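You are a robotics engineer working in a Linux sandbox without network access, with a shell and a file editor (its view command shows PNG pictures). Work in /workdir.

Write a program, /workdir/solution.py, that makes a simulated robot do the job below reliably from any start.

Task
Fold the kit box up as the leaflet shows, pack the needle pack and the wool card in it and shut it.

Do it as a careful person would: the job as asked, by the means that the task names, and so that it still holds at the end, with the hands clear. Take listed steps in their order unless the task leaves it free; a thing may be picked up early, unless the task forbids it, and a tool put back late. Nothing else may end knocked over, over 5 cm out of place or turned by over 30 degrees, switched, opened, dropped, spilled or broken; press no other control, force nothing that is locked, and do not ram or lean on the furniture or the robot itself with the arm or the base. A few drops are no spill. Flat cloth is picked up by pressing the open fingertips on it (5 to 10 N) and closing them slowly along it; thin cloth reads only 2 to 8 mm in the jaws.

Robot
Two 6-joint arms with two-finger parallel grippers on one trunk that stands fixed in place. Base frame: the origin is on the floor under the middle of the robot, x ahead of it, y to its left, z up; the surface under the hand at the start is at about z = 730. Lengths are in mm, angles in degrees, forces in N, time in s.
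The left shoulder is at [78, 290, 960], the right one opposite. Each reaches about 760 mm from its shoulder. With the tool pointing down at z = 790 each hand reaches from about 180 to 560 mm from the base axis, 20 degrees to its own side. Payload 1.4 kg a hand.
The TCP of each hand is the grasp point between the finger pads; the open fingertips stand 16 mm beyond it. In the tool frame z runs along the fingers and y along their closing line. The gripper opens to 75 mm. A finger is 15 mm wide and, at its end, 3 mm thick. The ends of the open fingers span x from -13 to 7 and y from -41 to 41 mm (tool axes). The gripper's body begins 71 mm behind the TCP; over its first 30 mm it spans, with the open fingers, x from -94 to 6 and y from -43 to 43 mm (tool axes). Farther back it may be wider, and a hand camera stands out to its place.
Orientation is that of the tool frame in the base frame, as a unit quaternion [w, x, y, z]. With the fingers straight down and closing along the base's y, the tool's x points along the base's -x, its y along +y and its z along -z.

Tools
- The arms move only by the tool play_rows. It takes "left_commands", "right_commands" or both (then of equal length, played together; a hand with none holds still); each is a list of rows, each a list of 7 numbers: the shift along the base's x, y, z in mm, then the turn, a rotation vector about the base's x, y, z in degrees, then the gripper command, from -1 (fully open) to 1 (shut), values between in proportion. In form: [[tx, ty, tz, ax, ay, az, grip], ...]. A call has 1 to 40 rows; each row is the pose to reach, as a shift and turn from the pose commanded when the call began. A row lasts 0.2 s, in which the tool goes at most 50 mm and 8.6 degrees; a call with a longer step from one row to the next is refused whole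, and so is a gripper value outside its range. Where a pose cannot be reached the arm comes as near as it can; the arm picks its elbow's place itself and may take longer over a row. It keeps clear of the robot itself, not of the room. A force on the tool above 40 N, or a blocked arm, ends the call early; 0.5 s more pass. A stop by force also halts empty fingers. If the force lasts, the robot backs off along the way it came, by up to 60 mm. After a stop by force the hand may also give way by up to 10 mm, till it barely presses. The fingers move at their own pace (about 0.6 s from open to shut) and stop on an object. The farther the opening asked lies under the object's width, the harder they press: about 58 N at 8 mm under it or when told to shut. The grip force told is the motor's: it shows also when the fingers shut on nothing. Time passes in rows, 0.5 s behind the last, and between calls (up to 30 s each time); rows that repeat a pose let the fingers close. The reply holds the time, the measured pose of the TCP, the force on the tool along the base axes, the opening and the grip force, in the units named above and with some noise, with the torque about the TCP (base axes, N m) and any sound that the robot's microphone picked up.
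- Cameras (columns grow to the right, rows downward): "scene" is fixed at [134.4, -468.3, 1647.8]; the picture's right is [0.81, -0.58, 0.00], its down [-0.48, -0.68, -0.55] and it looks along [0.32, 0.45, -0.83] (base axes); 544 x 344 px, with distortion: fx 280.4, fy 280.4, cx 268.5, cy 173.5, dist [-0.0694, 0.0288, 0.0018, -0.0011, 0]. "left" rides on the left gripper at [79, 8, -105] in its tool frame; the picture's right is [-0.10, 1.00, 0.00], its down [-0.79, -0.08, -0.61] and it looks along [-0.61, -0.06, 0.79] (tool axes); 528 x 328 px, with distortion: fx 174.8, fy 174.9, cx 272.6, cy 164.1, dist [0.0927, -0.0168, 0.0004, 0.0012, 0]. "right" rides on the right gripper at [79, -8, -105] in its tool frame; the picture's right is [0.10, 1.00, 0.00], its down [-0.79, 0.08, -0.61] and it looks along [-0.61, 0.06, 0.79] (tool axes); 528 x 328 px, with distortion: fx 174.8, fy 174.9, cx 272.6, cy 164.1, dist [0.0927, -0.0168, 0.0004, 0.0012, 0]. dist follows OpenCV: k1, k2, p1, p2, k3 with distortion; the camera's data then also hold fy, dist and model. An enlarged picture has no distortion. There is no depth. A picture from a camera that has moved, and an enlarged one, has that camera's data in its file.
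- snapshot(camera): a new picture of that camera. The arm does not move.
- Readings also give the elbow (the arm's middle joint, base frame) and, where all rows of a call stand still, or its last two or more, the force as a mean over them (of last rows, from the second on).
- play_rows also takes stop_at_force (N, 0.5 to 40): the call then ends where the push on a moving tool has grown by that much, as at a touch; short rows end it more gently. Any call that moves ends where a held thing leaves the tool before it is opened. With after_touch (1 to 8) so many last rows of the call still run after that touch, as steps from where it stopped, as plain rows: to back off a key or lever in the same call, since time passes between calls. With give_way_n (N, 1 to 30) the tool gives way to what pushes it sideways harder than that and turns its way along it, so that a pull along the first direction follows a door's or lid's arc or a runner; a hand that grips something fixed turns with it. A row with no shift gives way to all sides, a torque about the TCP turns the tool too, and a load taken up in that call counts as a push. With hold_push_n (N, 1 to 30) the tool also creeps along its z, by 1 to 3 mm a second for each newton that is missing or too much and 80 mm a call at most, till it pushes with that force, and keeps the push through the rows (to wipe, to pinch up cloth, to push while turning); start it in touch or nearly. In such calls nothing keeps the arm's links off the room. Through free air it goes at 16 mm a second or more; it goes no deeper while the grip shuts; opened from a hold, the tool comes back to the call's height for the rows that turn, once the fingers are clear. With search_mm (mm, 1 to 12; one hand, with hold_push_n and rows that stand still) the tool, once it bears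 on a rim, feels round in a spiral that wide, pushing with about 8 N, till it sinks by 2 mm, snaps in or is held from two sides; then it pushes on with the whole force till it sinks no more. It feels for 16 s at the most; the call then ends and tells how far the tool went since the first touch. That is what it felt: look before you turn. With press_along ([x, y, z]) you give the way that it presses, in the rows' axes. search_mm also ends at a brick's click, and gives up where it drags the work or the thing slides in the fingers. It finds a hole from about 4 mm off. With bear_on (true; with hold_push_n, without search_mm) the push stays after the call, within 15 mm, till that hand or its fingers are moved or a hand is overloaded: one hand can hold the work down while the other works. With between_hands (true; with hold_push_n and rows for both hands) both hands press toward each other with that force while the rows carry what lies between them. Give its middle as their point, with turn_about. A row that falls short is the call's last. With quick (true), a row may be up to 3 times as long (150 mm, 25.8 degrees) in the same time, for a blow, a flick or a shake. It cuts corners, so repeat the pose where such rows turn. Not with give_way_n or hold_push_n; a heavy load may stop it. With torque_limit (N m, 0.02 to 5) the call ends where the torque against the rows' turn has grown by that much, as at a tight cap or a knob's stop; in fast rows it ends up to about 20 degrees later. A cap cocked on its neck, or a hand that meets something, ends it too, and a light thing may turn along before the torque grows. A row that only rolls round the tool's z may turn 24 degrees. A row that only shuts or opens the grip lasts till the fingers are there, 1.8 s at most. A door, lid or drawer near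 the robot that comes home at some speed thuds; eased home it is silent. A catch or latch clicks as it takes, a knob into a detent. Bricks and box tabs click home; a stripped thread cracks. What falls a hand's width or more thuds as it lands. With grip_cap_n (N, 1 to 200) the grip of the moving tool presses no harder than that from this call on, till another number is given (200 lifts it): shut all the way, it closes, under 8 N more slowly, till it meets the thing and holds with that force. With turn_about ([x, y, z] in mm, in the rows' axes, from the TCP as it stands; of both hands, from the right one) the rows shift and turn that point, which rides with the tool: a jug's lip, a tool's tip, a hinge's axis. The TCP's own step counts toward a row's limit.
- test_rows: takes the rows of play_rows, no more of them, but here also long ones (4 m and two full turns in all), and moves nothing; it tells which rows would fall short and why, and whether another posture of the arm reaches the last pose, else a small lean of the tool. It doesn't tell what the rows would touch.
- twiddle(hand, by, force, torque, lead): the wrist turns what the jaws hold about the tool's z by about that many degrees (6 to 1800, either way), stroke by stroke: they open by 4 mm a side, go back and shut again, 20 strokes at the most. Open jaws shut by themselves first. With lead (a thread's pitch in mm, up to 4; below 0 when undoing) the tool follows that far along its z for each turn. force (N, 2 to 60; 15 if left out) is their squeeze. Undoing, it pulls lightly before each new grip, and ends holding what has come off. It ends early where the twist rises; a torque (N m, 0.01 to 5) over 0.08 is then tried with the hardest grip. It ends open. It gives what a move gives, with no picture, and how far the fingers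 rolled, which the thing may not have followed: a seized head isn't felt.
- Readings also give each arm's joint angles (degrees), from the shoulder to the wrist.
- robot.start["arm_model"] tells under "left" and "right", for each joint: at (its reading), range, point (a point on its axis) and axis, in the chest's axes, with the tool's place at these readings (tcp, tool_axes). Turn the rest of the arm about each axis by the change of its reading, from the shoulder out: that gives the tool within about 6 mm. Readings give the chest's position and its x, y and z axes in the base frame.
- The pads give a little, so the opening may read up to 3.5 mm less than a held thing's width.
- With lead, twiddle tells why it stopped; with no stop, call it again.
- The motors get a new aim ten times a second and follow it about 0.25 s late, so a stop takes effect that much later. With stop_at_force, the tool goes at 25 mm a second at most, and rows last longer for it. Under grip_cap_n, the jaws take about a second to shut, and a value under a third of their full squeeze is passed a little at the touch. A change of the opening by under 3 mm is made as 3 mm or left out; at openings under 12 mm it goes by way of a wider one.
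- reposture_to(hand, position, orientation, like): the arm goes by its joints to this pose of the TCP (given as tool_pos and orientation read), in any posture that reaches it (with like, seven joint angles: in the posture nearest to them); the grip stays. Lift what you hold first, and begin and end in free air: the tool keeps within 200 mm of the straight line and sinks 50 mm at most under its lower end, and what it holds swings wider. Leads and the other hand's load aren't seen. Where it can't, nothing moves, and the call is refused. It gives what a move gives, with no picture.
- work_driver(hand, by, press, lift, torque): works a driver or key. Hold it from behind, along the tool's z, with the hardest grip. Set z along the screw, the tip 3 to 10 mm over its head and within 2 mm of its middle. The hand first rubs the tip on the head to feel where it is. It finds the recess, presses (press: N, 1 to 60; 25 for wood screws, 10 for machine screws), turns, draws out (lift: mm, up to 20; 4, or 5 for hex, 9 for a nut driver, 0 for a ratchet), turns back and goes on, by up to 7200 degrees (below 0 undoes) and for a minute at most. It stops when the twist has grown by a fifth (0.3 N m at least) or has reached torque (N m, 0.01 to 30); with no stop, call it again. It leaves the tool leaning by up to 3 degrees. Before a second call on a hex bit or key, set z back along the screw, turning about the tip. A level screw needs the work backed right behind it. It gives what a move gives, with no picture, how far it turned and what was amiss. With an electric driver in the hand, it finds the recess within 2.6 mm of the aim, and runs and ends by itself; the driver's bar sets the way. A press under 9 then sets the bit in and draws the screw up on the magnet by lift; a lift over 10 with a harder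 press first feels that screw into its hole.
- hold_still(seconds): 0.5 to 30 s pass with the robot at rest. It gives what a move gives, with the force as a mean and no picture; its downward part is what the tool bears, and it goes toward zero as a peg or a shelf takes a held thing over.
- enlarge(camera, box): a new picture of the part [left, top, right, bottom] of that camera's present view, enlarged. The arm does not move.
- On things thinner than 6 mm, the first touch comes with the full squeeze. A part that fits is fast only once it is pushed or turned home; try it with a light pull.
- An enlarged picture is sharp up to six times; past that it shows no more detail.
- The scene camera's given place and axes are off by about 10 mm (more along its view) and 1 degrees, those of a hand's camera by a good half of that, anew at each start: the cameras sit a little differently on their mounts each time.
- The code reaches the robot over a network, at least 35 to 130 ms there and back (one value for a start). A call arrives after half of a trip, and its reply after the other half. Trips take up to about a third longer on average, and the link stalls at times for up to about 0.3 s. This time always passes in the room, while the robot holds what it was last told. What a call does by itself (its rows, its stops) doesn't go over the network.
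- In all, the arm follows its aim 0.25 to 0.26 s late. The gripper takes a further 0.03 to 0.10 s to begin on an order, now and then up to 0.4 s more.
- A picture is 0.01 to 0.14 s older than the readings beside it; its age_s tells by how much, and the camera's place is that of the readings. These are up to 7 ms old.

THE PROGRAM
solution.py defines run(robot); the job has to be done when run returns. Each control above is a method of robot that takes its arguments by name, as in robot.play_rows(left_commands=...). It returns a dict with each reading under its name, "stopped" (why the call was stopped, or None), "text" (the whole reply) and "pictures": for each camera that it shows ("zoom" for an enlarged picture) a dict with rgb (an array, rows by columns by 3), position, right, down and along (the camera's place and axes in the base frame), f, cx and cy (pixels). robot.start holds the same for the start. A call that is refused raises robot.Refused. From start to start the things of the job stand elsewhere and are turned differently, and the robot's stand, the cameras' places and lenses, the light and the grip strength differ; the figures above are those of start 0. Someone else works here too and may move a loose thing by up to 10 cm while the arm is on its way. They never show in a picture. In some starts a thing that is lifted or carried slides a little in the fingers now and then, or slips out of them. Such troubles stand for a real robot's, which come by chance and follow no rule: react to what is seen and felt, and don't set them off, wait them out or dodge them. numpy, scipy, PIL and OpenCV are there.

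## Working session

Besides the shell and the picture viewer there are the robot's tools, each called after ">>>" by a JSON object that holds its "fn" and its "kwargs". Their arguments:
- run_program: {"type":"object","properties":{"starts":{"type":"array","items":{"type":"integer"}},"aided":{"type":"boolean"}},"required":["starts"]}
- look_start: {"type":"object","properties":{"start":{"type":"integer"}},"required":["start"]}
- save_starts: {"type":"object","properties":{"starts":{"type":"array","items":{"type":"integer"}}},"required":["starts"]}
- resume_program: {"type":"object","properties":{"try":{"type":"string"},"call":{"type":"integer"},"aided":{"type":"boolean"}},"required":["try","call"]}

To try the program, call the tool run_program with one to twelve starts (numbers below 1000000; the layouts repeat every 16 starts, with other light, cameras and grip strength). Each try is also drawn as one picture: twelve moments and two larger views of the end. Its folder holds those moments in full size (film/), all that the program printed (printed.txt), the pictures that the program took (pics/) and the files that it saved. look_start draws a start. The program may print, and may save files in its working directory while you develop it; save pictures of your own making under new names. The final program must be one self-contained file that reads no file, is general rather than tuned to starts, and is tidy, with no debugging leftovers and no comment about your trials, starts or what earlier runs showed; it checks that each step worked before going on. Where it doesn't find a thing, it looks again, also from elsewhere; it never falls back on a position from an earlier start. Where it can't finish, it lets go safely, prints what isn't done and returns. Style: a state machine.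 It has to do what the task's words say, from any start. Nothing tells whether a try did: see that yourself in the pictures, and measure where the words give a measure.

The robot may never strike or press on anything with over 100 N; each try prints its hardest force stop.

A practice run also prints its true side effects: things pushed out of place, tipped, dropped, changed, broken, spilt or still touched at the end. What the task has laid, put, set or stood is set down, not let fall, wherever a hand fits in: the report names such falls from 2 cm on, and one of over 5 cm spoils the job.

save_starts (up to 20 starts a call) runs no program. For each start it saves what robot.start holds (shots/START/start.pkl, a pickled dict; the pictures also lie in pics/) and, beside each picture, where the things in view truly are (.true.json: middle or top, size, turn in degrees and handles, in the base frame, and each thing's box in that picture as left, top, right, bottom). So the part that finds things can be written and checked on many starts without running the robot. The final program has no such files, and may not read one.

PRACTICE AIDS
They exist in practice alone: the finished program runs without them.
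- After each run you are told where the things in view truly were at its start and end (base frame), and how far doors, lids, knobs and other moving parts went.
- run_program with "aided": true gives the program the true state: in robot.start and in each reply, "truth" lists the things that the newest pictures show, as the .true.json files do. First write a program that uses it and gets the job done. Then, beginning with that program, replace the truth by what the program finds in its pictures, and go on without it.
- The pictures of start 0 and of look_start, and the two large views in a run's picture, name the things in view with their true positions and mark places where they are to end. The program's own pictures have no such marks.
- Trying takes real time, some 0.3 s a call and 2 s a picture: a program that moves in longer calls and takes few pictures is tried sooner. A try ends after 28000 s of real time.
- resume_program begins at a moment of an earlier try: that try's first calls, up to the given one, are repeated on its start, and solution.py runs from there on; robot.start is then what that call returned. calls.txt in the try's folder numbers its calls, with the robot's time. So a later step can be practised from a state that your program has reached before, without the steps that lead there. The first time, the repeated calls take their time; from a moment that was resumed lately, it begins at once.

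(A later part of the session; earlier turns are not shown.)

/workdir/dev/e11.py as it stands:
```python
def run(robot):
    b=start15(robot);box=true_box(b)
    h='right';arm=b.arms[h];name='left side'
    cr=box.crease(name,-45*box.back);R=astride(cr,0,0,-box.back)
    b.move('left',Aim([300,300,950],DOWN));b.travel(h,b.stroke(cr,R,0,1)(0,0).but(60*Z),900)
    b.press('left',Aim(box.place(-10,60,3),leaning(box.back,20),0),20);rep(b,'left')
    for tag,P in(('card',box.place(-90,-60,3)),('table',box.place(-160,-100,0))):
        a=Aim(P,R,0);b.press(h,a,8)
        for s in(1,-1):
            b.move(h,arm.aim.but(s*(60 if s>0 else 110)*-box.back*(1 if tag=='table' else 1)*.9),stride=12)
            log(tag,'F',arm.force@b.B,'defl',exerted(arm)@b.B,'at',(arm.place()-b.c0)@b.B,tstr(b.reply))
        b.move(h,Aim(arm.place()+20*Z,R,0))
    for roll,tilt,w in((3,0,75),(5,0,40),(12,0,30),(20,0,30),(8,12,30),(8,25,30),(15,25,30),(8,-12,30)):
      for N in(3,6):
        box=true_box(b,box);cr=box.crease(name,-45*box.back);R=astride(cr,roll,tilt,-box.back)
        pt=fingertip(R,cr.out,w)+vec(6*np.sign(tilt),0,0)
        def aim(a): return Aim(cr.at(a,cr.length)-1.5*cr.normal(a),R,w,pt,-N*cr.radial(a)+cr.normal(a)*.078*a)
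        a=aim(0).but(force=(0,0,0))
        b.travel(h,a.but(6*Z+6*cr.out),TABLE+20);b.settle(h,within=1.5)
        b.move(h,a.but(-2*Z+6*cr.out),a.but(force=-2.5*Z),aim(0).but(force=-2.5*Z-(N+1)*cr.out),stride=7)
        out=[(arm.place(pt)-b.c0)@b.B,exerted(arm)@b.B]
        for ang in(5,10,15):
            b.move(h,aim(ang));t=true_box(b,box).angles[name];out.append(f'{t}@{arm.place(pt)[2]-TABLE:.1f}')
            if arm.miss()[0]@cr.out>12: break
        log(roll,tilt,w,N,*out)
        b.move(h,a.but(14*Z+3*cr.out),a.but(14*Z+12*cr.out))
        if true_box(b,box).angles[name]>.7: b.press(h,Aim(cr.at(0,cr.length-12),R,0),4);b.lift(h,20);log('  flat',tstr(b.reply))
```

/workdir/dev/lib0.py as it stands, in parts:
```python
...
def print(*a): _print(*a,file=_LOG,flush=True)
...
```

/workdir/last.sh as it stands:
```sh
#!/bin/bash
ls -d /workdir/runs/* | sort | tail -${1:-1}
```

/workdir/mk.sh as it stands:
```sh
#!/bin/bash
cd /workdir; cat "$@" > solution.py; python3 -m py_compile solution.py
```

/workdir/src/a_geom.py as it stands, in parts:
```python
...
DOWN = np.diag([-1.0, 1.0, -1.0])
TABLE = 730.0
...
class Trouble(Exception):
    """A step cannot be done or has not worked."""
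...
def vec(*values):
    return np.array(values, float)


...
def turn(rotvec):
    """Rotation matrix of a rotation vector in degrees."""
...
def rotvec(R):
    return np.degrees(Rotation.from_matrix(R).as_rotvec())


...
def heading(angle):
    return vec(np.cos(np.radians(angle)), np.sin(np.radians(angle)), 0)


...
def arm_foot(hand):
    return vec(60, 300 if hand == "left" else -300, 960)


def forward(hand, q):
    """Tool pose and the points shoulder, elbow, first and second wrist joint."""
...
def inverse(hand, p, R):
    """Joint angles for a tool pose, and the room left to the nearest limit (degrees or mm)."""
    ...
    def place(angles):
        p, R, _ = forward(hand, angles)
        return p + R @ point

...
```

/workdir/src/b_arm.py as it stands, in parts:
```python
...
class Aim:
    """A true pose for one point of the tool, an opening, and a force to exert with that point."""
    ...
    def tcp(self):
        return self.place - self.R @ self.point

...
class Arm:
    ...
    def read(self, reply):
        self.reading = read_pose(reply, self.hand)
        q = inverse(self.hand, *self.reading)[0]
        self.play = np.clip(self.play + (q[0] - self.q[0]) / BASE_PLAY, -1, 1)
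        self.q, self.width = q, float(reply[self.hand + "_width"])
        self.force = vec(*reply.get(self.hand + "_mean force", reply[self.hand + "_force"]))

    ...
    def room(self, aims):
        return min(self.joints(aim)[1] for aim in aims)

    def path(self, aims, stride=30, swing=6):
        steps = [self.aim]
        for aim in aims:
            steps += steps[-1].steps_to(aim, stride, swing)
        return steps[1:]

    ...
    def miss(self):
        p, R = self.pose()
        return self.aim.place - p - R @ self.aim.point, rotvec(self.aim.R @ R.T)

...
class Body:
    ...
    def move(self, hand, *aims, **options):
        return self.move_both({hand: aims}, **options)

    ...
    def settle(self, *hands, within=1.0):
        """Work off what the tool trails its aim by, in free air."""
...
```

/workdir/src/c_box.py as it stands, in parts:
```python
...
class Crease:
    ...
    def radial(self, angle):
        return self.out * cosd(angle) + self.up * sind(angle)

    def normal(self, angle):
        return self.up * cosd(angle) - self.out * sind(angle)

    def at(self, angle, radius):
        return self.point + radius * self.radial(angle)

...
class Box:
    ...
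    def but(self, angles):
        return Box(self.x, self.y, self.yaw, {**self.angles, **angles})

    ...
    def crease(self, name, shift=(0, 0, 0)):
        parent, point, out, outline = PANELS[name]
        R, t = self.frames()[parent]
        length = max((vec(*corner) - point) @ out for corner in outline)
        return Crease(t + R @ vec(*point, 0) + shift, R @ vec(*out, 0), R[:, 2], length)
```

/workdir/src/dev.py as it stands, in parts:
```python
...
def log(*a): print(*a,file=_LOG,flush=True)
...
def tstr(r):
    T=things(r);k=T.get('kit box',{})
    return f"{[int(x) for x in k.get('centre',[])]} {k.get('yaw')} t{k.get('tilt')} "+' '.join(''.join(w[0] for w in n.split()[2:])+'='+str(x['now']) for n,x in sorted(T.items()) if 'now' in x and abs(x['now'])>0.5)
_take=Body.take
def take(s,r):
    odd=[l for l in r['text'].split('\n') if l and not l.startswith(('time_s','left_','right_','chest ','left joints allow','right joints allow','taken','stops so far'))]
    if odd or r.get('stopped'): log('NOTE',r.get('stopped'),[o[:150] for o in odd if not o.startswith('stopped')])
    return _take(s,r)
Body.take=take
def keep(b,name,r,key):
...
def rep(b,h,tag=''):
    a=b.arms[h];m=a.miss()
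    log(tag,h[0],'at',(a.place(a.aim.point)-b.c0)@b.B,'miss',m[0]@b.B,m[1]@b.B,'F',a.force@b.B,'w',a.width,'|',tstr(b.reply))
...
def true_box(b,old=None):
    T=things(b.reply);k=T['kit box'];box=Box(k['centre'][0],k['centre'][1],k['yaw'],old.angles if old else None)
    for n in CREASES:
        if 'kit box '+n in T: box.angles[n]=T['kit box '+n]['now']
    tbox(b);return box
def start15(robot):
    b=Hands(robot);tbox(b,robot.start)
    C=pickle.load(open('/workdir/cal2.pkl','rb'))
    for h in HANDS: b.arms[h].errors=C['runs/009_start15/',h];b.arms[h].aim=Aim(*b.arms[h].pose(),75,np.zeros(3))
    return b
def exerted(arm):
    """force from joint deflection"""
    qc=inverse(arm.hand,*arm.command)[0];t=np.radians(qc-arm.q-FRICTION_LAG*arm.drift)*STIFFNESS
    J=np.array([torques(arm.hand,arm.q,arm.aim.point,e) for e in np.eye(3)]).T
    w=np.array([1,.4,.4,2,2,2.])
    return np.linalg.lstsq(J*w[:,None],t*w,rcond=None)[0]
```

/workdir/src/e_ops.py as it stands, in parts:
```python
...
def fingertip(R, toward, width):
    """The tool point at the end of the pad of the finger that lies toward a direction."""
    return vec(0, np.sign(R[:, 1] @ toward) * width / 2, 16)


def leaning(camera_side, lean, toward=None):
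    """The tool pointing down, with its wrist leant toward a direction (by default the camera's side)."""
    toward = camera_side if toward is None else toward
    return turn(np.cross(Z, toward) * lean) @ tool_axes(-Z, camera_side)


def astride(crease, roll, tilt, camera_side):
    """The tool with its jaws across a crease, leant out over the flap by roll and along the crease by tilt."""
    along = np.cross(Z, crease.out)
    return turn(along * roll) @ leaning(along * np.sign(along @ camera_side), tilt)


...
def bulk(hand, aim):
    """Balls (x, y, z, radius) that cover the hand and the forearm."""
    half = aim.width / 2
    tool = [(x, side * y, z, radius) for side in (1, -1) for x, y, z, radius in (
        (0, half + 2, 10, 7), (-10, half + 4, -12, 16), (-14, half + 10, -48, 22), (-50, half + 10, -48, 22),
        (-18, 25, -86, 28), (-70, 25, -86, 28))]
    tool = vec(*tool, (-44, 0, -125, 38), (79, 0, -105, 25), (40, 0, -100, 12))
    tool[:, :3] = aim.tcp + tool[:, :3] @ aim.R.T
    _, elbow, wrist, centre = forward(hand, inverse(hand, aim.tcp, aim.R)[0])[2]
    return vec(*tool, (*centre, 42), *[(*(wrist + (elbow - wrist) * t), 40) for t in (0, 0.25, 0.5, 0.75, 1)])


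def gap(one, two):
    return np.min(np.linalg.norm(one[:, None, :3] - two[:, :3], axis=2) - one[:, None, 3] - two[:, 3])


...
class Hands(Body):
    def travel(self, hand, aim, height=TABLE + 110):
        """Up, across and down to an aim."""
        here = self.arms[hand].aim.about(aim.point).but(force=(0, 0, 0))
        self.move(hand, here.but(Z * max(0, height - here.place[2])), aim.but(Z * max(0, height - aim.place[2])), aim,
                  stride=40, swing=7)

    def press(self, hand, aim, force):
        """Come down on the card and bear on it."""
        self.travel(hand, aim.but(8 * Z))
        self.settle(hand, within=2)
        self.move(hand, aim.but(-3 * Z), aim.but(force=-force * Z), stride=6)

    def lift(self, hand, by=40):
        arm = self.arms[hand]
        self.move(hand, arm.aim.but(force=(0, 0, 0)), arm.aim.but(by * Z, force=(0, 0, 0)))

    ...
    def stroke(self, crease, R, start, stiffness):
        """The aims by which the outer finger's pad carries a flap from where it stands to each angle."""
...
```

```bash
cd /workdir && cut -c1-200 $(./last.sh)/log.txt | head -60
```

```text
NOTE None ['left hand out of reach, approached as far as the arm can: row 4 (row 4: the arm would meet the other arm; short by 4.0 mm and 2.0 degrees)']
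NOTE None ['left hand out of reach, approached as far as the arm can: row 6 (row 6: the arm would meet the other arm; short by 5.0 mm and 1.0 degrees)']
 l at [-171.1  146.1  195.1] miss [0. 0. 0.] [0. 0. 0.] F [ 0.4 -0.2  0.4] w 0.0 | [443, 50, 731] -23.0 t0 
NOTE None ['right hand out of reach, approached as far as the arm can: row 1 (row 1: the arm would meet the other arm; short by 41.0 mm and 2.0 degrees)']
card F [-2.3  6.  10.5] defl [ 1.2 -3.5 -5.4] at [-91.7 -73.5   1.5] [442, 42, 732] -22.0 t0 
card F [-1.3 -7.8 10.3] defl [-0.1  5.6 -9. ] at [-93.9 -69.1   2. ] [442, 42, 732] -22.0 t0 
table F [-1.5  5.8  4.4] defl [ 0.7 -4.4  0.8] at [-159.8 -105.    -0.4] [442, 42, 732] -22.0 t0 
table F [ 1.  -8.3  7.5] defl [-0.2  5.1 -4.9] at [-161.2 -102.    -0.6] [442, 42, 732] -22.0 t0 
3 0 75 3 [-114.2  -42.9    0. ] [1.  0.8 0.4] -0.0@7.1
3 0 75 6 [-92.  -43.6   0.4] [0.8 1.  1.6] -0.1@8.2
5 0 40 3 [-116.3  -45.     0.2] [1.1 0.6 0.8] -0.0@6.0
5 0 40 6 [-92.  -37.3   4.2] [0.9 0.5 1.4] -0.1@10.7
12 0 30 3 [-119.7  -41.7    3.1] [1.8 0.2 0.2] -0.0@8.2
12 0 30 6 [-93.5 -40.6  12.3] [0.8 0.3 1.2] -0.1@22.0
20 0 30 3 [-120.   -41.3    6.4] [0.8 0.2 1.1] -0.1@12.0
20 0 30 6 [-98.7 -39.9  13.5] [0.7 0.1 1.3] -0.1@23.1
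8 12 30 3 [-114.7  -43.6    5.9] [ 0.9 -0.   0.5] -0.1@11.1
8 12 30 6 [-89.2 -37.6  13.2] [ 0.5 -0.4  2. ] -0.0@21.8
8 25 30 3 [-109.4  -48.8    7.5] [ 0.8  0.7 -0.2] -0.0@11.3
8 25 30 6 [-86.9 -48.3  15.2] [ 0.2 -0.3  2.1] -0.0@26.5
15 25 30 3 [-114.5  -44.6   10.7] [ 0.4 -0.6  1.4] -0.0@17.5
15 25 30 6 [-84.4 -44.7  24.2] [-0.4 -0.5  2.7] -0.0@32.6
8 -12 30 3 [-119.   -46.2    2.1] [1.4 0.5 0.7] -0.0@11.3
8 -12 30 6 [-97.7 -42.7   1.9] [2.3 1.1 1.2] 0.0@23.8
```

```bash
cd /workdir && cat > dev/e12.py <<'E'
import re
def run(robot):
    b=Hands(robot);rng=np.random.default_rng(0);D=[]
    def rnd(h,c,sp):
        while 1:
            P=c+rng.uniform(-1,1,3)*sp;home=np.degrees(np.arctan2(*(arm_foot(h)-P)[1::-1]))
            R=leaning(heading(home+rng.uniform(-100,100)),rng.uniform(0,35),heading(home+rng.uniform(-110,110)))
            a=Aim(P,R,0)
            if b.arms[h].room([a])>8: return a
    def probe(goal,n=40):
        a=b.arms['left'];p0,R0=a.command
        rows=[[*((goal.tcp-p0)*t),*rotvec(turn(rotvec(goal.R@R0.T)*t)),1 if W==0 else -1] for t in np.arange(1,n+1)/n]
        r=robot.test_rows(left_commands=[[float(v) for v in x] for x in rows])
        return r['text'],rows,(p0,R0)
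    for i in range(10):
        W=75*(i%2)
        b.move('left',Aim([330,400,860],DOWN,W))
        r=rnd('right',vec(360,-20,820),vec(70,40,30));b.move('right',r.but(width=W),stride=45,swing=8)
        for k in range(14):
            g=rnd('left',r.place+vec(0,-20,0),vec(90,20,50))
            t,rows,c=probe(g)
            if i==0 and k<3: log(t[:600])
            D.append((W,b.arms['right'].q.copy(),c,rows,t))
    b.move('right',Aim([330,-400,860],DOWN,0))
    for k in range(60):
        while 1:
            P=vec(220,80,790)+rng.uniform(-1,1,3)*vec(60,250,40);R=leaning(heading(rng.uniform(0,360)),rng.uniform(10,50),heading(rng.uniform(120,240)))
            g=Aim(P,R,0)
            if b.arms['left'].room(b.arms['left'].path([g]))>2: break
        t,rows,c=probe(g);D.append((W,None,c,rows,t))
    pickle.dump(D,open('probe.pkl','wb'))
E
./mk.sh src/a_geom.py src/b_arm.py src/c_box.py src/e_ops.py src/dev.py dev/e12.py
```

```text
(no output)
```

>>> {"fn": "run_program", "kwargs": {"starts": [15]}}

```text
start 15: the program ran to its end; ended at 63 s after 221 calls; force stops 0; side effects: none; picture: runs/023_start15/film.png
truly, at the start (base frame, mm): kit box middle [443.0, 50.0, 731.0], turned -23.0 degrees; needle pack middle [490.0, -221.0, 740.0], turned -45.0 degrees; kit box inside top [443.0, 52.0, 733.0], turned -23.0 degrees; wool card middle [515.0, 435.0, 739.0], turned -1.0 degrees; kit box left back ear middle [379.0, 187.0, 731.0], turned to 0.0 degrees (shut 90.0, open 0.0); kit box left lid wing middle [427.0, 276.0, 731.0], turned to 0.0 degrees (shut 90.0, open 0.0); kit box back wall middle [482.0, 144.0, 731.0], turned to -0.0 degrees (shut 90.0, open 0.0); kit box left side middle [339.0, 93.0, 731.0], turned to -0.0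 degrees (shut 90.0, open 0.0); kit box lid middle [520.0, 234.0, 731.0], turned to 0.0 degrees (shut 90.0, open 0.0); kit box left front ear middle [300.0, -1.0, 731.0], turned to -0.0 degrees (shut 90.0, open 0.0); kit box inner wall middle [381.0, -97.0, 731.0], turned to -0.0 degrees (shut 90.0, open 0.0); kit box wall top middle [392.0, -71.0, 731.0], turned to -0.0 degrees (shut 90.0, open 0.0); kit box front wall middle [403.0, -44.0, 731.0], turned to -0.0 degrees (shut 90.0, open 0.0); kit box lid flap middle [556.0, 319.0, 731.0], turned to 0.0 degrees (shut 90.0, open 0.0); kit box right back ear middle [585.0, 100.0, 731.0], turned to 0.0 degrees (shut 90.0, open 0.0); kit box right lid wing middle [615.0, 197.0, 731.0], turned to 0.0 degrees (shut 90.0, open 0.0)
truly, at the end (base frame, mm): kit box middle [443.0, 50.0, 731.0], turned -23.0 degrees; needle pack middle [490.0, -221.0, 740.0], turned -45.0 degrees; kit box inside top [443.0, 52.0, 733.0], turned -23.0 degrees; wool card middle [515.0, 435.0, 739.0], turned -1.0 degrees; kit box left lid wing middle [427.0, 276.0, 731.0], turned to 0.0 degrees (shut 90.0, open 0.0); kit box left back ear middle [379.0, 187.0, 731.0], turned to 0.0 degrees (shut 90.0, open 0.0); kit box lid flap middle [556.0, 319.0, 731.0], turned to 0.0 degrees (shut 90.0, open 0.0); kit box lid middle [520.0, 234.0, 731.0], turned to 0.0 degrees (shut 90.0, open 0.0); thread reel middle [577.0, -490.0, 751.0], turned -90.0 degrees; kit box back wall middle [482.0, 144.0, 731.0], turned to -0.0 degrees (shut 90.0, open 0.0); kit box left side middle [339.0, 93.0, 731.0], turned to -0.0 degrees (shut 90.0, open 0.0); kit box inner wall middle [381.0, -97.0, 731.0], turned to -0.0 degrees (shut 90.0, open 0.0); kit box wall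 top middle [392.0, -71.0, 731.0], turned to -0.0 degrees (shut 90.0, open 0.0); kit box right lid wing middle [615.0, 197.0, 731.0], turned to 0.0 degrees (shut 90.0, open 0.0); kit box right front ear middle [506.0, -88.0, 731.0], turned to -0.0 degrees (shut 90.0, open 0.0); kit box front wall middle [403.0, -44.0, 731.0], turned to -0.0 degrees (shut 90.0, open 0.0)
truly, parts that move: kit box left back ear turns from 90 (shut) to 0 (open) degrees: 0 at the start, 0 to 0 on the way, 0 at the end; kit box left lid wing turns from 90 (shut) to 0 (open) degrees: 0 at the start, 0 to 0 on the way, 0 at the end; kit box back wall turns from 90 (shut) to 0 (open) degrees: -0 at the start, -0 to -0 on the way, -0 at the end; kit box left side turns from 90 (shut) to 0 (open) degrees: -0 at the start, -0 to -0 on the way, -0 at the end; kit box lid turns from 90 (shut) to 0 (open) degrees: 0 at the start, 0 to 0 on the way, 0 at the end; kit box left front ear turns from 90 (shut) to 0 (open) degrees: -0 at the start, -0 to -0 on the way, -0 at the end; kit box inner wall turns from 90 (shut) to 0 (open) degrees: -0 at the start, -0 to -0 on the way, -0 at the end; kit box wall top turns from 90 (shut) to 0 (open) degrees: -0 at the start, -0 to -0 on the way, -0 at the end
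```

```bash
cd /workdir && cut -c1-600 $(./last.sh)/log.txt | head -20
```

```text
left hand would fall short: row 34, 35, 36, 37, 38, 39, 40 (row 34: the arm would meet the other arm; short by 10.0 mm and 2.0 degrees; no clear posture reaches the last pose from here; it does with the tool turned by [5.0, -13.0, 7.0] degrees about the base axes)
left hand would fall short: row 29 (row 29: the arm would meet the other arm; short by 10.0 mm and 3.0 degrees; another posture of the arm reaches the last pose)
every row is in reach
```

```bash
cd /workdir && cat > t7.py <<'E'
exec(open('/workdir/dev/plan.py').read());exec(open('/workdir/src/e_ops.py').read())
import pickle,re
D=pickle.load(open('runs/023_start15/probe.pkl','rb'))
names=['tip','f1','f2','f3','b1','b2']*2+['mot','cam','stalk','ce','w','fa1','fa2','fa3','el']
out=[];ok=[]
for W,qr,(p0,R0),rows,t in D:
    m=re.search(r'\(row (\d+): ([^;]*); short by ([\d.]+)',t)
    def L(i): r=rows[i];return Aim(p0+r[:3],turn(r[3:6])@R0,W,np.zeros(3))
    if qr is not None:
        p,R,_=forward('right',qr);B=bulk('right',Aim(p,R,W,np.zeros(3)))
        if m and 'other arm' in m[2]:
            i=int(m[1])-1;A=bulk('left',L(i-1));G=np.linalg.norm(A[:,None,:3]-B[:,:3],axis=2)-A[:,None,3]-B[:,3];j=np.unravel_index(G.argmin(),G.shape)
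            out.append((round(G.min()),W,*sorted((names[j[0]],names[j[1]]))))
        elif not m: ok.append(round(min(gap(bulk('left',L(i)),B) for i in range(20,40))))
    elif m and 'body' in m[2]:
        a=L(int(m[1])-2);A=bulk('left',a);_,el,wr,ce=forward('left',inverse('left',a.tcp,a.R)[0])[2];print('body ce',ce.round(),'wr',wr.round(),'cam',A[13,:3].round(),'tcp',a.tcp.round())
print(sorted(out,key=lambda x:x[2:]));print(sorted(ok))
E
python3 t7.py
```

```text
body ce [218.  94. 988.] wr [ 218.   93. 1062.] cam [265. 218. 953.] tcp [261. 160. 835.]
body ce [172. 118. 978.] wr [ 170.  122. 1052.] cam [194. 252. 956.] tcp [250. 201. 849.]
body ce [239. 300. 955.] wr [ 220.  300. 1026.] cam [141. 279. 861.] tcp [241. 309. 783.]
body ce [181.  -8. 989.] wr [ 169.   22. 1055.] cam [249.  85. 914.] tcp [256. -19. 835.]
body ce [198.  58. 991.] wr [ 198.   58. 1065.] cam [138. 160. 922.] tcp [227. 121. 834.]
body ce [244. 206. 959.] wr [ 223.  216. 1029.] cam [145. 199. 864.] tcp [252. 189. 788.]
body ce [189.  45. 960.] wr [ 189.   45. 1033.] cam [221. 175. 933.] tcp [256. 119. 819.]
body ce [194.  95. 987.] wr [ 183.  113. 1058.] cam [169. 201. 903.] tcp [244. 126. 825.]
body ce [220.   5. 976.] wr [ 209.   26. 1046.] cam [153.  74. 878.] tcp [227.  -6. 804.]
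body ce [226. 101. 982.] wr [ 223.  105. 1055.] cam [192. 218. 919.] tcp [236. 149. 817.]
body ce [209. 109. 962.] wr [ 210.  108. 1035.] cam [197. 241. 924.] tcp [240. 188. 812.]
body ce [ 191.   73. 1011.] wr [ 178.   97. 1080.] cam [124. 132. 907.] tcp [208.  55. 841.]
body ce [231.  -1. 966.] wr [ 216.   24. 1033.] cam [138.   6. 865.] tcp [242. -40. 798.]
body ce [221. 187. 988.] wr [ 215.  191. 1061.] cam [141. 277. 922.] tcp [235. 257. 832.]
body ce [215. 343. 981.] wr [ 191.  336. 1050.] cam [170. 397. 863.] tcp [259. 312. 817.]
body ce [181. 111. 951.] wr [ 163.  139. 1017.] cam [264. 211. 906.] tcp [283. 120. 813.]
body ce [188. 200. 979.] wr [ 162.  221. 1044.] cam [ 92. 158. 889.] tcp [201. 140. 818.]
body ce [ 147.  -75. 1007.] wr [ 141.  -47. 1075.] cam [ 87. -46. 887.] tcp [200. -99. 845.]
body ce [205. 169. 942.] wr [ 208.  166. 1016.] cam [121. 263. 887.] tcp [216. 260. 796.]
body ce [215. 201. 971.] wr [ 213.  202. 1045.] cam [225. 329. 923.] tcp [232. 261. 811.]
body ce [200. -95. 951.] wr [ 201.  -98. 1025.] cam [144.  -7. 861.] tcp [260. -30. 804.]
body ce [ 213. -126.  954.] wr [ 215. -131. 1028.] cam [170.  -7. 900.] tcp [237. -56. 799.]
body ce [210.  10. 917.] wr [214.   2. 990.] cam [235. 143. 890.] tcp [249.  91. 770.]
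body ce [ 230.  235. 1010.] wr [ 209.  243. 1080.] cam [146. 298. 921.] tcp [256. 291. 849.]
body ce [205.  52. 972.] wr [ 199.   62. 1045.] cam [162. 155. 893.] tcp [237.  90. 807.]
body ce [195. 220. 953.] wr [ 193.  221. 1026.] cam [209. 357. 952.] tcp [241. 329. 827.]
body ce [173. 331. 988.] wr [ 141.  322. 1053.] cam [227. 222. 923.] tcp [253. 316. 836.]
body ce [196.  20. 960.] wr [ 190.   32. 1032.] cam [138.  96. 861.] tcp [246.  55. 799.]
body ce [190.  42. 997.] wr [ 183.   56. 1068.] cam [146. 138. 908.] tcp [230.  71. 832.]
body ce [198.  12. 951.] wr [ 183.   44. 1016.] cam [109. -63. 879.] tcp [214. -68. 800.]
body ce [214. 187. 952.] wr [ 202.  195. 1024.] cam [274. 302. 906.] tcp [272. 231. 796.]
body ce [219.   8. 984.] wr [ 225.   -4. 1056.] cam [226. 142. 954.] tcp [232.  90. 833.]
body ce [194. 103. 954.] wr [ 193.  105. 1028.] cam [ 97. 143. 866.] tcp [201. 138. 786.]
body ce [205. 411. 959.] wr [ 199.  407. 1032.] cam [286. 300. 947.] tcp [277. 337. 822.]
body ce [160. 130. 964.] wr [ 149.  149. 1034.] cam [199. 255. 923.] tcp [258. 181. 832.]
body ce [208. -73. 961.] wr [ 208.  -72. 1034.] cam [258.  50. 925.] tcp [268. -13. 811.]
body ce [224. 197. 966.] wr [ 233.  192. 1039.] cam [261. 330. 962.] tcp [253. 304. 833.]
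body ce [193.  58. 992.] wr [ 196.   53. 1065.] cam [197. 192. 959.] tcp [228. 137. 843.]
body ce [231. 350. 968.] wr [ 222.  348. 1041.] cam [133. 282. 900.] tcp [225. 290. 807.]
body ce [205. 164. 941.] wr [ 211.  158. 1014.] cam [128. 272. 901.] tcp [221. 272. 808.]
body ce [206. 252. 976.] wr [ 193.  256. 1048.] cam [159. 374. 934.] tcp [231. 339. 830.]
body ce [181.  48. 972.] wr [ 181.   47. 1045.] cam [115. 133. 886.] tcp [227. 113. 819.]
body ce [219. 319. 974.] wr [ 202.  317. 1046.] cam [177. 223. 885.] tcp [235. 308. 803.]
body ce [205.  99. 940.] wr [ 210.   91. 1013.] cam [185. 233. 919.] tcp [244. 200. 807.]
body ce [184. 105. 977.] wr [ 174.  120. 1049.] cam [ 83.  97. 884.] tcp [188.  87. 806.]
body ce [ 203.  -26. 1001.] wr [ 203.  -26. 1075.] cam [175.  96. 943.] tcp [223.  30. 840.]
body ce [227. 239. 973.] wr [ 209.  246. 1044.] cam [125. 258. 883.] tcp [220. 215. 803.]
body ce [203. -32. 976.] wr [ 199.  -24. 1049.] cam [283.  76. 946.] tcp [285.  11. 832.]
[(-28, 0, 'b1', 'b1'), (-4, 75, 'b1', 'b2'), (17, 75, 'b1', 'b2'), (21, 0, 'b1', 'b2'), (2, 0, 'b1', 'b2'), (11, 0, 'b1', 'b2'), (-1, 0, 'b1', 'b2'), (14, 0, 'b1', 'b2'), (-31, 75, 'b1', 'b2'), (1, 0, 'b1', 'b2'), (45, 0, 'b1', 'b2'), (7, 0, 'b1', 'b2'), (4, 0, 'b1', 'b2'), (18, 0, 'b1', 'b2'), (-1, 0, 'b1', 'b2'), (11, 0, 'b1', 'b2'), (20, 0, 'b1', 'b2'), (30, 75, 'b1', 'b2'), (14, 75, 'b1', 'b2'), (-4, 75, 'b1', 'b2'), (1, 75, 'b1', 'b2'), (-31, 0, 'b1', 'cam'), (-26, 0, 'b1', 'cam'), (32, 0, 'b1', 'ce'), (58, 0, 'b1', 'ce'), (44, 0, 'b1', 'ce'), (-5, 75, 'b1', 'f3'), (-28, 75, 'b1', 'f3'), (-23, 75, 'b1', 'f3'), (-27, 75, 'b1', 'f3'), (-10, 75, 'b1', 'f3'), (-24, 75, 'b1', 'f3'), (3, 0, 'b2', 'b2'), (-22, 0, 'b2', 'b2'), (-27, 0, 'b2', 'b2'), (-7, 0, 'b2', 'b2'), (2, 0, 'b2', 'b2'), (2, 0, 'b2',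 'b2'), (-3, 0, 'b2', 'b2'), (3, 0, 'b2', 'b2'), (-27, 0, 'b2', 'b2'), (24, 0, 'b2', 'b2'), (9, 0, 'b2', 'b2'), (28, 0, 'b2', 'b2'), (5, 0, 'b2', 'b2'), (8, 0, 'b2', 'b2'), (12, 0, 'b2', 'b2'), (17, 75, 'b2', 'b2'), (-22, 75, 'b2', 'b2'), (2, 75, 'b2', 'b2'), (2, 75, 'b2', 'b2'), (20, 75, 'b2', 'b2'), (-39, 75, 'b2', 'b2'), (-6, 75, 'b2', 'b2'), (0, 75, 'b2', 'b2'), (6, 0, 'b2', 'b2'), (27, 0, 'b2', 'b2'), (-3, 75, 'b2', 'b2'), (41, 0, 'b2', 'b2'), (-6, 75, 'b2', 'b2'), (14, 75, 'b2', 'b2'), (24, 0, 'b2', 'cam'), (2, 0, 'b2', 'cam'), (48, 0, 'b2', 'ce'), (48, 0, 'b2', 'ce'), (57, 0, 'b2', 'ce'), (45, 0, 'b2', 'ce'), (43, 0, 'b2', 'ce'), (57, 0, 'b2', 'ce'), (-21, 75, 'b2', 'f2'), (-2, 75, 'b2', 'f2'), (-11, 75, 'b2', 'f2'), (-10, 0, 'b2', 'f2'), (-27, 75, 'b2', 'f2'), (4, 75, 'b2', 'f2'), (35, 75, 'b2', 'f2'), (-13, 75, 'b2', 'f2'), (-40, 75, 'b2', 'f2'), (-26, 75, 'b2', 'f3'), (-6, 75, 'b2', 'f3'), (22, 0, 'b2', 'f3'), (4, 75, 'b2', 'f3'), (-20, 75, 'b2', 'f3'), (47, 0, 'b2', 'f3'), (-9, 75, 'b2', 'f3'), (-1, 75, 'b2', 'f3'), (-10, 75, 'b2', 'f3'), (-2, 75, 'b2', 'f3'), (-7, 75, 'b2', 'f3'), (20, 75, 'b2', 'f3'), (16, 75, 'b2', 'f3'), (54, 0, 'cam', 'ce'), (40, 0, 'cam', 'ce'), (1, 75, 'cam', 'ce'), (-21, 75, 'cam', 'f3'), (-35, 0, 'cam', 'mot'), (-23, 0, 'cam', 'mot'), (-27, 0, 'cam', 'mot'), (-27, 0, 'cam', 'mot'), (-7, 0, 'cam', 'mot'), (49, 0, 'ce', 'w'), (43, 0, 'ce', 'w'), (-16, 75, 'f1', 'f3'), (-22, 75, 'f2', 'f2'), (-24, 75, 'f2', 'f3'), (-8, 75, 'f2', 'f3'), (-22, 75, 'f2', 'f3'), (-27, 75, 'f2', 'f3'), (-27, 75, 'f2', 'f3'), (-25, 75, 'f2', 'f3'), (-23, 75, 'f2', 'f3'), (-17, 75, 'f2', 'f3'), (40, 75, 'f2', 'f3'), (2, 75, 'f2', 'f3'), (30, 75, 'f2', 'f3'), (10, 75, 'f2', 'f3'), (-16, 75, 'f3', 'f3'), (-31, 75, 'f3', 'f3'), (-9, 75, 'f3', 'f3'), (-22, 75, 'f3',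 'f3'), (20, 75, 'f3', 'f3'), (41, 0, 'w', 'w'), (40, 0, 'w', 'w')]
[-47, -42, -38, -31, -31, -28, -28, -28, -28, -27, -22, -15, -11, -4, 3, 3, 58]
```

```bash
cd /workdir && cat > t7.py <<'E'
exec(open('/workdir/dev/plan.py').read());exec(open('/workdir/src/e_ops.py').read())
import pickle,re
D=pickle.load(open('runs/023_start15/probe.pkl','rb'))
S=[];Bd=[]
for W,qr,(p0,R0),rows,t in D:
    m=re.search(r'\(row (\d+): ([^;]*); short by ([\d.]+)',t)
    if not m: continue
    def L(i):
        r=rows[i];return forward('left',inverse('left',p0+r[:3],turn(r[3:6])@R0)[0])
    i=int(m[1])-1
    if qr is not None and 'other arm' in m[2]: S.append((L(i-1),L(i),forward('right',qr)))
    if qr is None and 'body' in m[2]: Bd.append((L(i-1),L(i)))
T=np.linspace(0,1,9)[:,None]
def bl(f,x):
    p,R,(sh,el,wr,ce)=f;a=p+R@vec(x[0],0,x[1]);e=p+R@vec(x[5],0,x[6])
    return np.vstack([np.c_[el+(wr-el)*T,np.full(9,x[2])],np.c_[wr+(ce-wr)*T,np.full(9,x[3])],np.c_[e+(a-e)*T,np.full(9,x[4])]])
def res(x): return np.array([(gap(bl(a,x),bl(r,x))+gap(bl(b,x),bl(r,x)))/2 for a,b,r in S])
for x0 in([-44,-90,60,60,55,-44,-166],[-10,-70,55,55,50,-44,-166]):
    f=least_squares(res,x0,loss='soft_l1',f_scale=4);r=res(f.x);print(f.x,np.percentile(r,[2,10,50,90,98]))
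def rb(y,f):
    B=bl(f,F.x);d=np.linalg.norm(np.c_[np.maximum(B[:,0]-y[0],0),np.maximum(abs(B[:,1])-400,0),np.maximum(np.maximum(y[1]-B[:,2],B[:,2]-y[2]),0)],axis=1)-B[:,3];return d.min()
F=f
g=least_squares(lambda y:[(rb(y,a)+rb(y,b))/2 for a,b in Bd],[140,890,950],loss='soft_l1',f_scale=3);print(g.x,np.sort(g.fun).round())
E
python3 t7.py
```

```text
[ 137.5  -31.2   -5.6   66.     8.  -106.6 -113.7] [-19.2 -10.3  -0.4  15.7  22.1]
[ 126.6  -63.4   50.8   66.3    6.4 -109.5 -131.7] [-22.9 -10.6  -0.4  15.   21.9]
[153.7 890.3 920.7] [-29. -25. -18. -17. -17. -16. -16. -15. -15. -14. -13. -12. -12.  -9.  -6.  -6.  -6.  -6.  -6.  -4.  -4.  -2.  -2.  -1.  -1.  -1.  -1.   1.   2.   4.   5.   5.   7.   7.   9.   9.  11.  12.  14.  16.  18.  18.  21.
  21.  22.  23.  23.  29.]
```

```bash
cd /workdir && cat >> t7.py <<'E'
def bl(f,x):
    p,R,(sh,el,wr,ce)=f
    return np.vstack([np.c_[el+(wr-el)*T,np.full(9,x[0])],[[*wr,x[1]],[*ce,x[2]]],[[*(p+R@vec(x[k],0,x[k+1])),x[k+2]] for k in(3,6,9)]])
rng=np.random.default_rng(0);best=None
for k in range(8):
    x0=vec(55,60,60,-44,-110,60,-44,-70,50,0,-20,25)+rng.normal(0,10,12)
    f=least_squares(lambda x:np.r_[res(x),(x-x0)*.01],x0,loss='soft_l1',f_scale=4,max_nfev=40)
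    if best is None or f.cost<best.cost: best=f
print(best.x,np.percentile(res(best.x),[2,10,50,90,98]));F=best
g=least_squares(lambda y:[(rb(y,a)+rb(y,b))/2 for a,b in Bd],[140,890,950],loss='soft_l1',f_scale=3);print(g.x,np.sort(g.fun).round())
E
python3 t7.py | tail -3
```

```text
[  42.2   63.7   66.7  -30.   -47.    11.3 -100.4  -49.    19.7   48.9   22.    31.6] [-18.5 -11.3  -0.1  13.   21.1]
[143. 890. 942.] [-43. -31. -25. -23. -22. -17. -17. -15. -15. -14. -13. -12. -12. -10.  -9.  -8.  -8.  -5.  -3.  -3.  -2.  -2.  -1.  -1.  -1.   0.   2.   2.   2.   2.   4.   6.  13.  13.  14.  15.  16.  16.  16.  17.  20.  21.  21.
  22.  22.  28.  33.  40.]
```

```bash
cd /workdir && python3 - <<'E'
s=open('src/e_ops.py').read()
s=s.replace("(-18, 25, -86, 28), (-70, 25, -86, 28))]","(-18, 25, -86, 30), (-70, 25, -86, 32))]")
s=s.replace("(*centre, 42), *[(*(wrist + (elbow - wrist) * t), 40) for t in (0, 0.25, 0.5, 0.75, 1)])","(*centre, 70), (*wrist, 68), *[(*(wrist + (elbow - wrist) * t), 50) for t in (0.3, 0.6, 1)])")
open('src/e_ops.py','w').write(s)
s=open('dev/e11.py').read()
a=s.index("    b.move('left'");c=s.index("    for roll,tilt")
s=s[:a]+"""    b.press('left',Aim(box.place(-20,60,3),leaning(box.back,30),0),20);rep(b,'left')
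    b.travel(h,b.stroke(cr,R,0,1)(0,0).but(60*Z),900)
"""+s[c:]
open('dev/e11.py','w').write(s)
s=open('src/dev.py').read()
s=s.replace("    return _take(s,r)\n","    if getattr(s,'strict',True) and 'approached as far' in r['text']: raise SystemExit\n    return _take(s,r)\n").replace("raise SystemExit","raise Trouble('short')")
open('src/dev.py','w').write(s)
E
./mk.sh src/a_geom.py src/b_arm.py src/c_box.py src/e_ops.py src/dev.py dev/e11.py
```

```text
(no output)
```

>>> {"fn": "run_program", "kwargs": {"starts": [15], "aided": true}}

```text
start 15: the program crashed; ended at 10 s after 5 calls; force stops 0; side effects: kit box is still touched; picture: runs/024_start15/film.png
truly, at the start (base frame, mm): kit box middle [443.0, 50.0, 731.0], turned -23.0 degrees; needle pack middle [490.0, -221.0, 740.0], turned -45.0 degrees; kit box inside top [443.0, 52.0, 733.0], turned -23.0 degrees; wool card middle [515.0, 435.0, 739.0], turned -1.0 degrees; kit box left back ear middle [379.0, 187.0, 731.0], turned to 0.0 degrees (shut 90.0, open 0.0); kit box left lid wing middle [427.0, 276.0, 731.0], turned to 0.0 degrees (shut 90.0, open 0.0); kit box back wall middle [482.0, 144.0, 731.0], turned to -0.0 degrees (shut 90.0, open 0.0); kit box left side middle [339.0, 93.0, 731.0], turned to -0.0 degrees (shut 90.0, open 0.0); kit box lid middle [520.0, 234.0, 731.0], turned to 0.0 degrees (shut 90.0, open 0.0); kit box left front ear middle [300.0, -1.0, 731.0], turned to -0.0 degrees (shut 90.0, open 0.0); kit box inner wall middle [381.0, -97.0, 731.0], turned to -0.0 degrees (shut 90.0, open 0.0); kit box wall top middle [392.0, -71.0, 731.0], turned to -0.0 degrees (shut 90.0, open 0.0); kit box front wall middle [403.0, -44.0, 731.0], turned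 to -0.0 degrees (shut 90.0, open 0.0); kit box lid flap middle [556.0, 319.0, 731.0], turned to 0.0 degrees (shut 90.0, open 0.0); kit box right back ear middle [585.0, 100.0, 731.0], turned to 0.0 degrees (shut 90.0, open 0.0); kit box right lid wing middle [615.0, 197.0, 731.0], turned to 0.0 degrees (shut 90.0, open 0.0)
truly, at the end (base frame, mm): kit box middle [443.0, 50.0, 731.0], turned -23.0 degrees; needle pack middle [490.0, -221.0, 740.0], turned -45.0 degrees; kit box inside top [443.0, 52.0, 733.0], turned -23.0 degrees; wool card middle [515.0, 435.0, 739.0], turned -1.0 degrees; kit box back wall middle [482.0, 144.0, 731.0], turned to 0.1 degrees (shut 90.0, open 0.0); kit box left back ear middle [379.0, 187.0, 731.0], turned to 0.1 degrees (shut 90.0, open 0.0); kit box left side middle [339.0, 93.0, 731.0], turned to 0.1 degrees (shut 90.0, open 0.0); kit box lid middle [520.0, 234.0, 732.0], turned to -0.0 degrees (shut 90.0, open 0.0); kit box right back ear middle [585.0, 100.0, 731.0], turned to 0.1 degrees (shut 90.0, open 0.0); kit box right side middle [546.0, 7.0, 732.0], turned to 0.0 degrees (shut 90.0, open 0.0); kit box left lid wing middle [427.0, 276.0, 732.0], turned to 0.0 degrees (shut 90.0, open 0.0); kit box front wall middle [403.0, -44.0, 732.0], turned to -0.0 degrees (shut 90.0, open 0.0); kit box right lid wing middle [615.0, 197.0, 732.0], turned to -0.0 degrees (shut 90.0, open 0.0); kit box left front ear middle [300.0, -1.0, 732.0], turned to -0.0 degrees (shut 90.0, open 0.0); kit box wall top middle [392.0, -71.0, 732.0], turned to -0.0 degrees (shut 90.0, open 0.0); kit box right front ear middle [506.0, -88.0, 732.0], turned to -0.0 degrees (shut 90.0, open 0.0)
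truly, parts that move: kit box left back ear turns from 90 (shut) to 0 (open) degrees: 0 at the start, 0 to 0.1 on the way, 0.1 at the end; kit box left lid wing turns from 90 (shut) to 0 (open) degrees: 0 at the start, 0 to 0 on the way, 0 at the end; kit box back wall turns from 90 (shut) to 0 (open) degrees: -0 at the start, -0 to 0.1 on the way, 0.1 at the end; kit box left side turns from 90 (shut) to 0 (open) degrees: -0 at the start, -0 to 0.1 on the way, 0.1 at the end; kit box lid turns from 90 (shut) to 0 (open) degrees: 0 at the start, 0 to 0 on the way, -0 at the end; kit box left front ear turns from 90 (shut) to 0 (open) degrees: -0 at the start, -0 to -0 on the way, -0 at the end; kit box inner wall turns from 90 (shut) to 0 (open) degrees: -0 at the start, -0 to -0 on the way, -0 at the end; kit box wall top turns from 90 (shut) to 0 (open) degrees: -0 at the start, -0 to -0 on the way, -0 at the end
Traceback (most recent call last):
  File "solution.py", line 595, in run
    b.travel(h,b.stroke(cr,R,0,1)(0,0).but(60*Z),900)
    ~~~~~~~~^^^^^^^^^^^^^^^^^^^^^^^^^^^^^^^^^^^^^^^^^
  File "solution.py", line 461, in travel
    self.move(hand, here.but(Z * max(0, height - here.place[2])), aim.but(Z * max(0, height - aim.place[2])), aim,
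    ~~~~~~~~~^^^^^^^^^^^^^^^^^^^^^^^^^^^^^^^^^^^^^^^^^^^^^^^^^^^^^^^^^^^^^^^^^^^^^^^^^^^^^^^^^^^^^^^^^^^^^^^^^^^^^
  File "solution.py", line 259, in move
    return self.move_both({hand: aims}, **options)
           ~~~~~~~~~~~~~~^^^^^^^^^^^^^^^^^^^^^^^^^
  File "solution.py", line 269, in move_both
    if not self.play({hand: [path[min(i, len(path) - 1)] for i in range(first, min(first + 20, count))]
           ~~~~~~~~~^^^^^^^^^^^^^^^^^^^^^^^^^^^^^^^^^^^^^^^^^^^^^^^^^^^^^^^^^^^^^^^^^^^^^^^^^^^^^^^^^^^
  File "solution.py", line 288, in play
    reply = self.take(self.robot.play_rows(**rows, **options))
  File "solution.py", line 546, in take
    if getattr(s,'strict',True) and 'approached as far' in r['text']: raise Trouble('short')
                                                                      ^^^^^^^^^^^^^^^^^^^^^^
<run_path>.Trouble: short
```

```bash
cd /workdir && cut -c1-200 $(./last.sh)/log.txt | head -60
```

```text
 l at [-21.2  60.5  -0.7] miss [ 1.2 -0.5  3.7] [-0.2 -0.6 -0.1] F [ 1.4 -0.2 19.4] w 0.0 | [443, 50, 731] -23.0 t0 
NOTE None ['right hand out of reach, approached as far as the arm can: row 9 (row 9: the arm would meet the other arm; short by 17.0 mm and 8.0 degrees)']
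```

```bash
cd /workdir && cat > dev/e11.py <<'E'
def run(robot):
    b=start15(robot);box=true_box(b)
    h='left';arm=b.arms[h];name='left side'
    b.move('left',Aim([300,330,900],DOWN))
    b.press('right',Aim(box.place(-20,-55,3),leaning(-box.back,30),0),20);rep(b,'right')
    for roll,tilt,w in((3,0,75),(5,0,40),(12,0,30),(20,0,30),(8,12,30),(8,25,30),(15,25,30),(8,-12,30)):
      for N in(3,6):
        box=true_box(b,box);cr=box.crease(name,45*box.back);R=astride(cr,roll,tilt,box.back)
        pt=fingertip(R,cr.out,w)+vec(6*np.sign(tilt),0,0)
        def aim(a): return Aim(cr.at(a,cr.length)-1.5*cr.normal(a),R,w,pt,-N*cr.radial(a)+cr.normal(a)*.078*a)
        a=aim(0).but(force=(0,0,0))
        if arm.room([a,aim(15)])<3: log(roll,tilt,'far');continue
        b.travel(h,a.but(6*Z+6*cr.out),TABLE+20);b.settle(h,within=1.5)
        b.move(h,a.but(-2*Z+6*cr.out),a.but(force=-2.5*Z),aim(0).but(force=-2.5*Z-(N+1)*cr.out),stride=7)
        out=[(arm.place(pt)-b.c0)@b.B,exerted(arm)@b.B]
        for ang in(5,10,15):
            b.move(h,aim(ang));t=true_box(b,box).angles[name];out.append(f'{t}@{arm.place(pt)[2]-TABLE:.1f}')
            if arm.miss()[0]@cr.out>12: break
        log(roll,tilt,w,N,*out)
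        b.move(h,a.but(14*Z+3*cr.out),a.but(14*Z+12*cr.out))
        if true_box(b,box).angles[name]>.7: b.press(h,Aim(cr.at(0,cr.length-12),R,0),4);b.lift(h,20);log('  flat',tstr(b.reply))
E
./mk.sh src/a_geom.py src/b_arm.py src/c_box.py src/e_ops.py src/dev.py dev/e11.py
```

```text
(no output)
```

>>> {"fn": "run_program", "kwargs": {"starts": [15], "aided": true}}

```text
start 15: the program crashed; ended at 19 s after 12 calls; force stops 0; side effects: kit box is still touched; kit box left side is still touched; picture: runs/025_start15/film.png
truly, at the start (base frame, mm): kit box middle [443.0, 50.0, 731.0], turned -23.0 degrees; needle pack middle [490.0, -221.0, 740.0], turned -45.0 degrees; kit box inside top [443.0, 52.0, 733.0], turned -23.0 degrees; wool card middle [515.0, 435.0, 739.0], turned -1.0 degrees; kit box left back ear middle [379.0, 187.0, 731.0], turned to 0.0 degrees (shut 90.0, open 0.0); kit box left lid wing middle [427.0, 276.0, 731.0], turned to 0.0 degrees (shut 90.0, open 0.0); kit box back wall middle [482.0, 144.0, 731.0], turned to -0.0 degrees (shut 90.0, open 0.0); kit box left side middle [339.0, 93.0, 731.0], turned to -0.0 degrees (shut 90.0, open 0.0); kit box lid middle [520.0, 234.0, 731.0], turned to 0.0 degrees (shut 90.0, open 0.0); kit box left front ear middle [300.0, -1.0, 731.0], turned to -0.0 degrees (shut 90.0, open 0.0); kit box inner wall middle [381.0, -97.0, 731.0], turned to -0.0 degrees (shut 90.0, open 0.0); kit box wall top middle [392.0, -71.0, 731.0], turned to -0.0 degrees (shut 90.0, open 0.0); kit box front wall middle [403.0, -44.0, 731.0], turned to -0.0 degrees (shut 90.0, open 0.0); kit box lid flap middle [556.0, 319.0, 731.0], turned to 0.0 degrees (shut 90.0, open 0.0); kit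 box right back ear middle [585.0, 100.0, 731.0], turned to 0.0 degrees (shut 90.0, open 0.0); kit box right lid wing middle [615.0, 197.0, 731.0], turned to 0.0 degrees (shut 90.0, open 0.0)
truly, at the end (base frame, mm): kit box middle [443.0, 49.0, 731.0], turned -23.0 degrees; needle pack middle [490.0, -221.0, 740.0], turned -45.0 degrees; kit box inside top [444.0, 51.0, 733.0], turned -23.0 degrees; wool card middle [515.0, 435.0, 739.0], turned -1.0 degrees; kit box front wall middle [403.0, -45.0, 732.0], turned to 0.0 degrees (shut 90.0, open 0.0); kit box left side middle [340.0, 93.0, 732.0], turned to 0.1 degrees (shut 90.0, open 0.0); kit box left back ear middle [380.0, 187.0, 732.0], turned to 0.0 degrees (shut 90.0, open 0.0); kit box wall top middle [392.0, -72.0, 732.0], turned to -0.0 degrees (shut 90.0, open 0.0); kit box inner wall middle [381.0, -98.0, 732.0], turned to -0.0 degrees (shut 90.0, open 0.0); kit box left front ear middle [300.0, -1.0, 732.0], turned to 0.0 degrees (shut 90.0, open 0.0); kit box back wall middle [483.0, 143.0, 732.0], turned to 0.0 degrees (shut 90.0, open 0.0); kit box right front ear middle [506.0, -89.0, 732.0], turned to 0.0 degrees (shut 90.0, open 0.0); kit box right side middle [546.0, 5.0, 732.0], turned to 0.0 degrees (shut 90.0, open 0.0); kit box left lid wing middle [429.0, 275.0, 732.0], turned to 0.0 degrees (shut 90.0, open 0.0); kit box lid middle [521.0, 232.0, 732.0], turned to -0.0 degrees (shut 90.0, open 0.0); kit box right back ear middle [586.0, 99.0, 732.0], turned to 0.0 degrees (shut 90.0, open 0.0)
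truly, parts that move: kit box left back ear turns from 90 (shut) to 0 (open) degrees: 0 at the start, 0 to 0 on the way, 0 at the end; kit box left lid wing turns from 90 (shut) to 0 (open) degrees: 0 at the start, 0 to 0 on the way, 0 at the end; kit box back wall turns from 90 (shut) to 0 (open) degrees: -0 at the start, -0 to -0 on the way, 0 at the end; kit box left side turns from 90 (shut) to 0 (open) degrees: -0 at the start, -0 to 0.1 on the way, 0.1 at the end; kit box lid turns from 90 (shut) to 0 (open) degrees: 0 at the start, 0 to 0 on the way, -0 at the end; kit box left front ear turns from 90 (shut) to 0 (open) degrees: -0 at the start, -0 to -0 on the way, 0 at the end; kit box inner wall turns from 90 (shut) to 0 (open) degrees: -0 at the start, -0 to -0 on the way, -0 at the end; kit box wall top turns from 90 (shut) to 0 (open) degrees: -0 at the start, -0 to -0 on the way, -0 at the end
Traceback (most recent call last):
  File "solution.py", line 606, in run
    b.move(h,aim(ang));t=true_box(b,box).angles[name];out.append(f'{t}@{arm.place(pt)[2]-TABLE:.1f}')
    ~~~~~~^^^^^^^^^^^^
  File "solution.py", line 259, in move
    return self.move_both({hand: aims}, **options)
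           ~~~~~~~~~~~~~~^^^^^^^^^^^^^^^^^^^^^^^^^
  File "solution.py", line 269, in move_both
    if not self.play({hand: [path[min(i, len(path) - 1)] for i in range(first, min(first + 20, count))]
           ~~~~~~~~~^^^^^^^^^^^^^^^^^^^^^^^^^^^^^^^^^^^^^^^^^^^^^^^^^^^^^^^^^^^^^^^^^^^^^^^^^^^^^^^^^^^
  File "solution.py", line 288, in play
    reply = self.take(self.robot.play_rows(**rows, **options))
  File "solution.py", line 546, in take
    if getattr(s,'strict',True) and 'approached as far' in r['text']: raise Trouble('short')
                                                                      ^^^^^^^^^^^^^^^^^^^^^^
<run_path>.Trouble: short
```

```bash
cd /workdir && cut -c1-200 $(./last.sh)/log.txt | head -60
```

```text
 r at [-21.5 -61.2  -0.2] miss [1.5 6.2 3.2] [ 1.2 -0.4 -0. ] F [ 0.4  0.1 20.3] w 0.0 | [443, 50, 731] -23.0 t0 
NOTE None ['left hand out of reach, approached as far as the arm can: row 1 (row 1: the arm would meet the other arm; short by 12.0 mm and 0.0 degrees)']
```

```bash
cd /workdir && sed -i 's/box.place(-20,-55,3),leaning(-box.back,30)/box.place(0,-62,3),leaning(-box.back,35)/; s/name,45\*box.back/name,58*box.back/' dev/e11.py && ./mk.sh src/a_geom.py src/b_arm.py src/c_box.py src/e_ops.py src/dev.py dev/e11.py
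```

```text
(no output)
```

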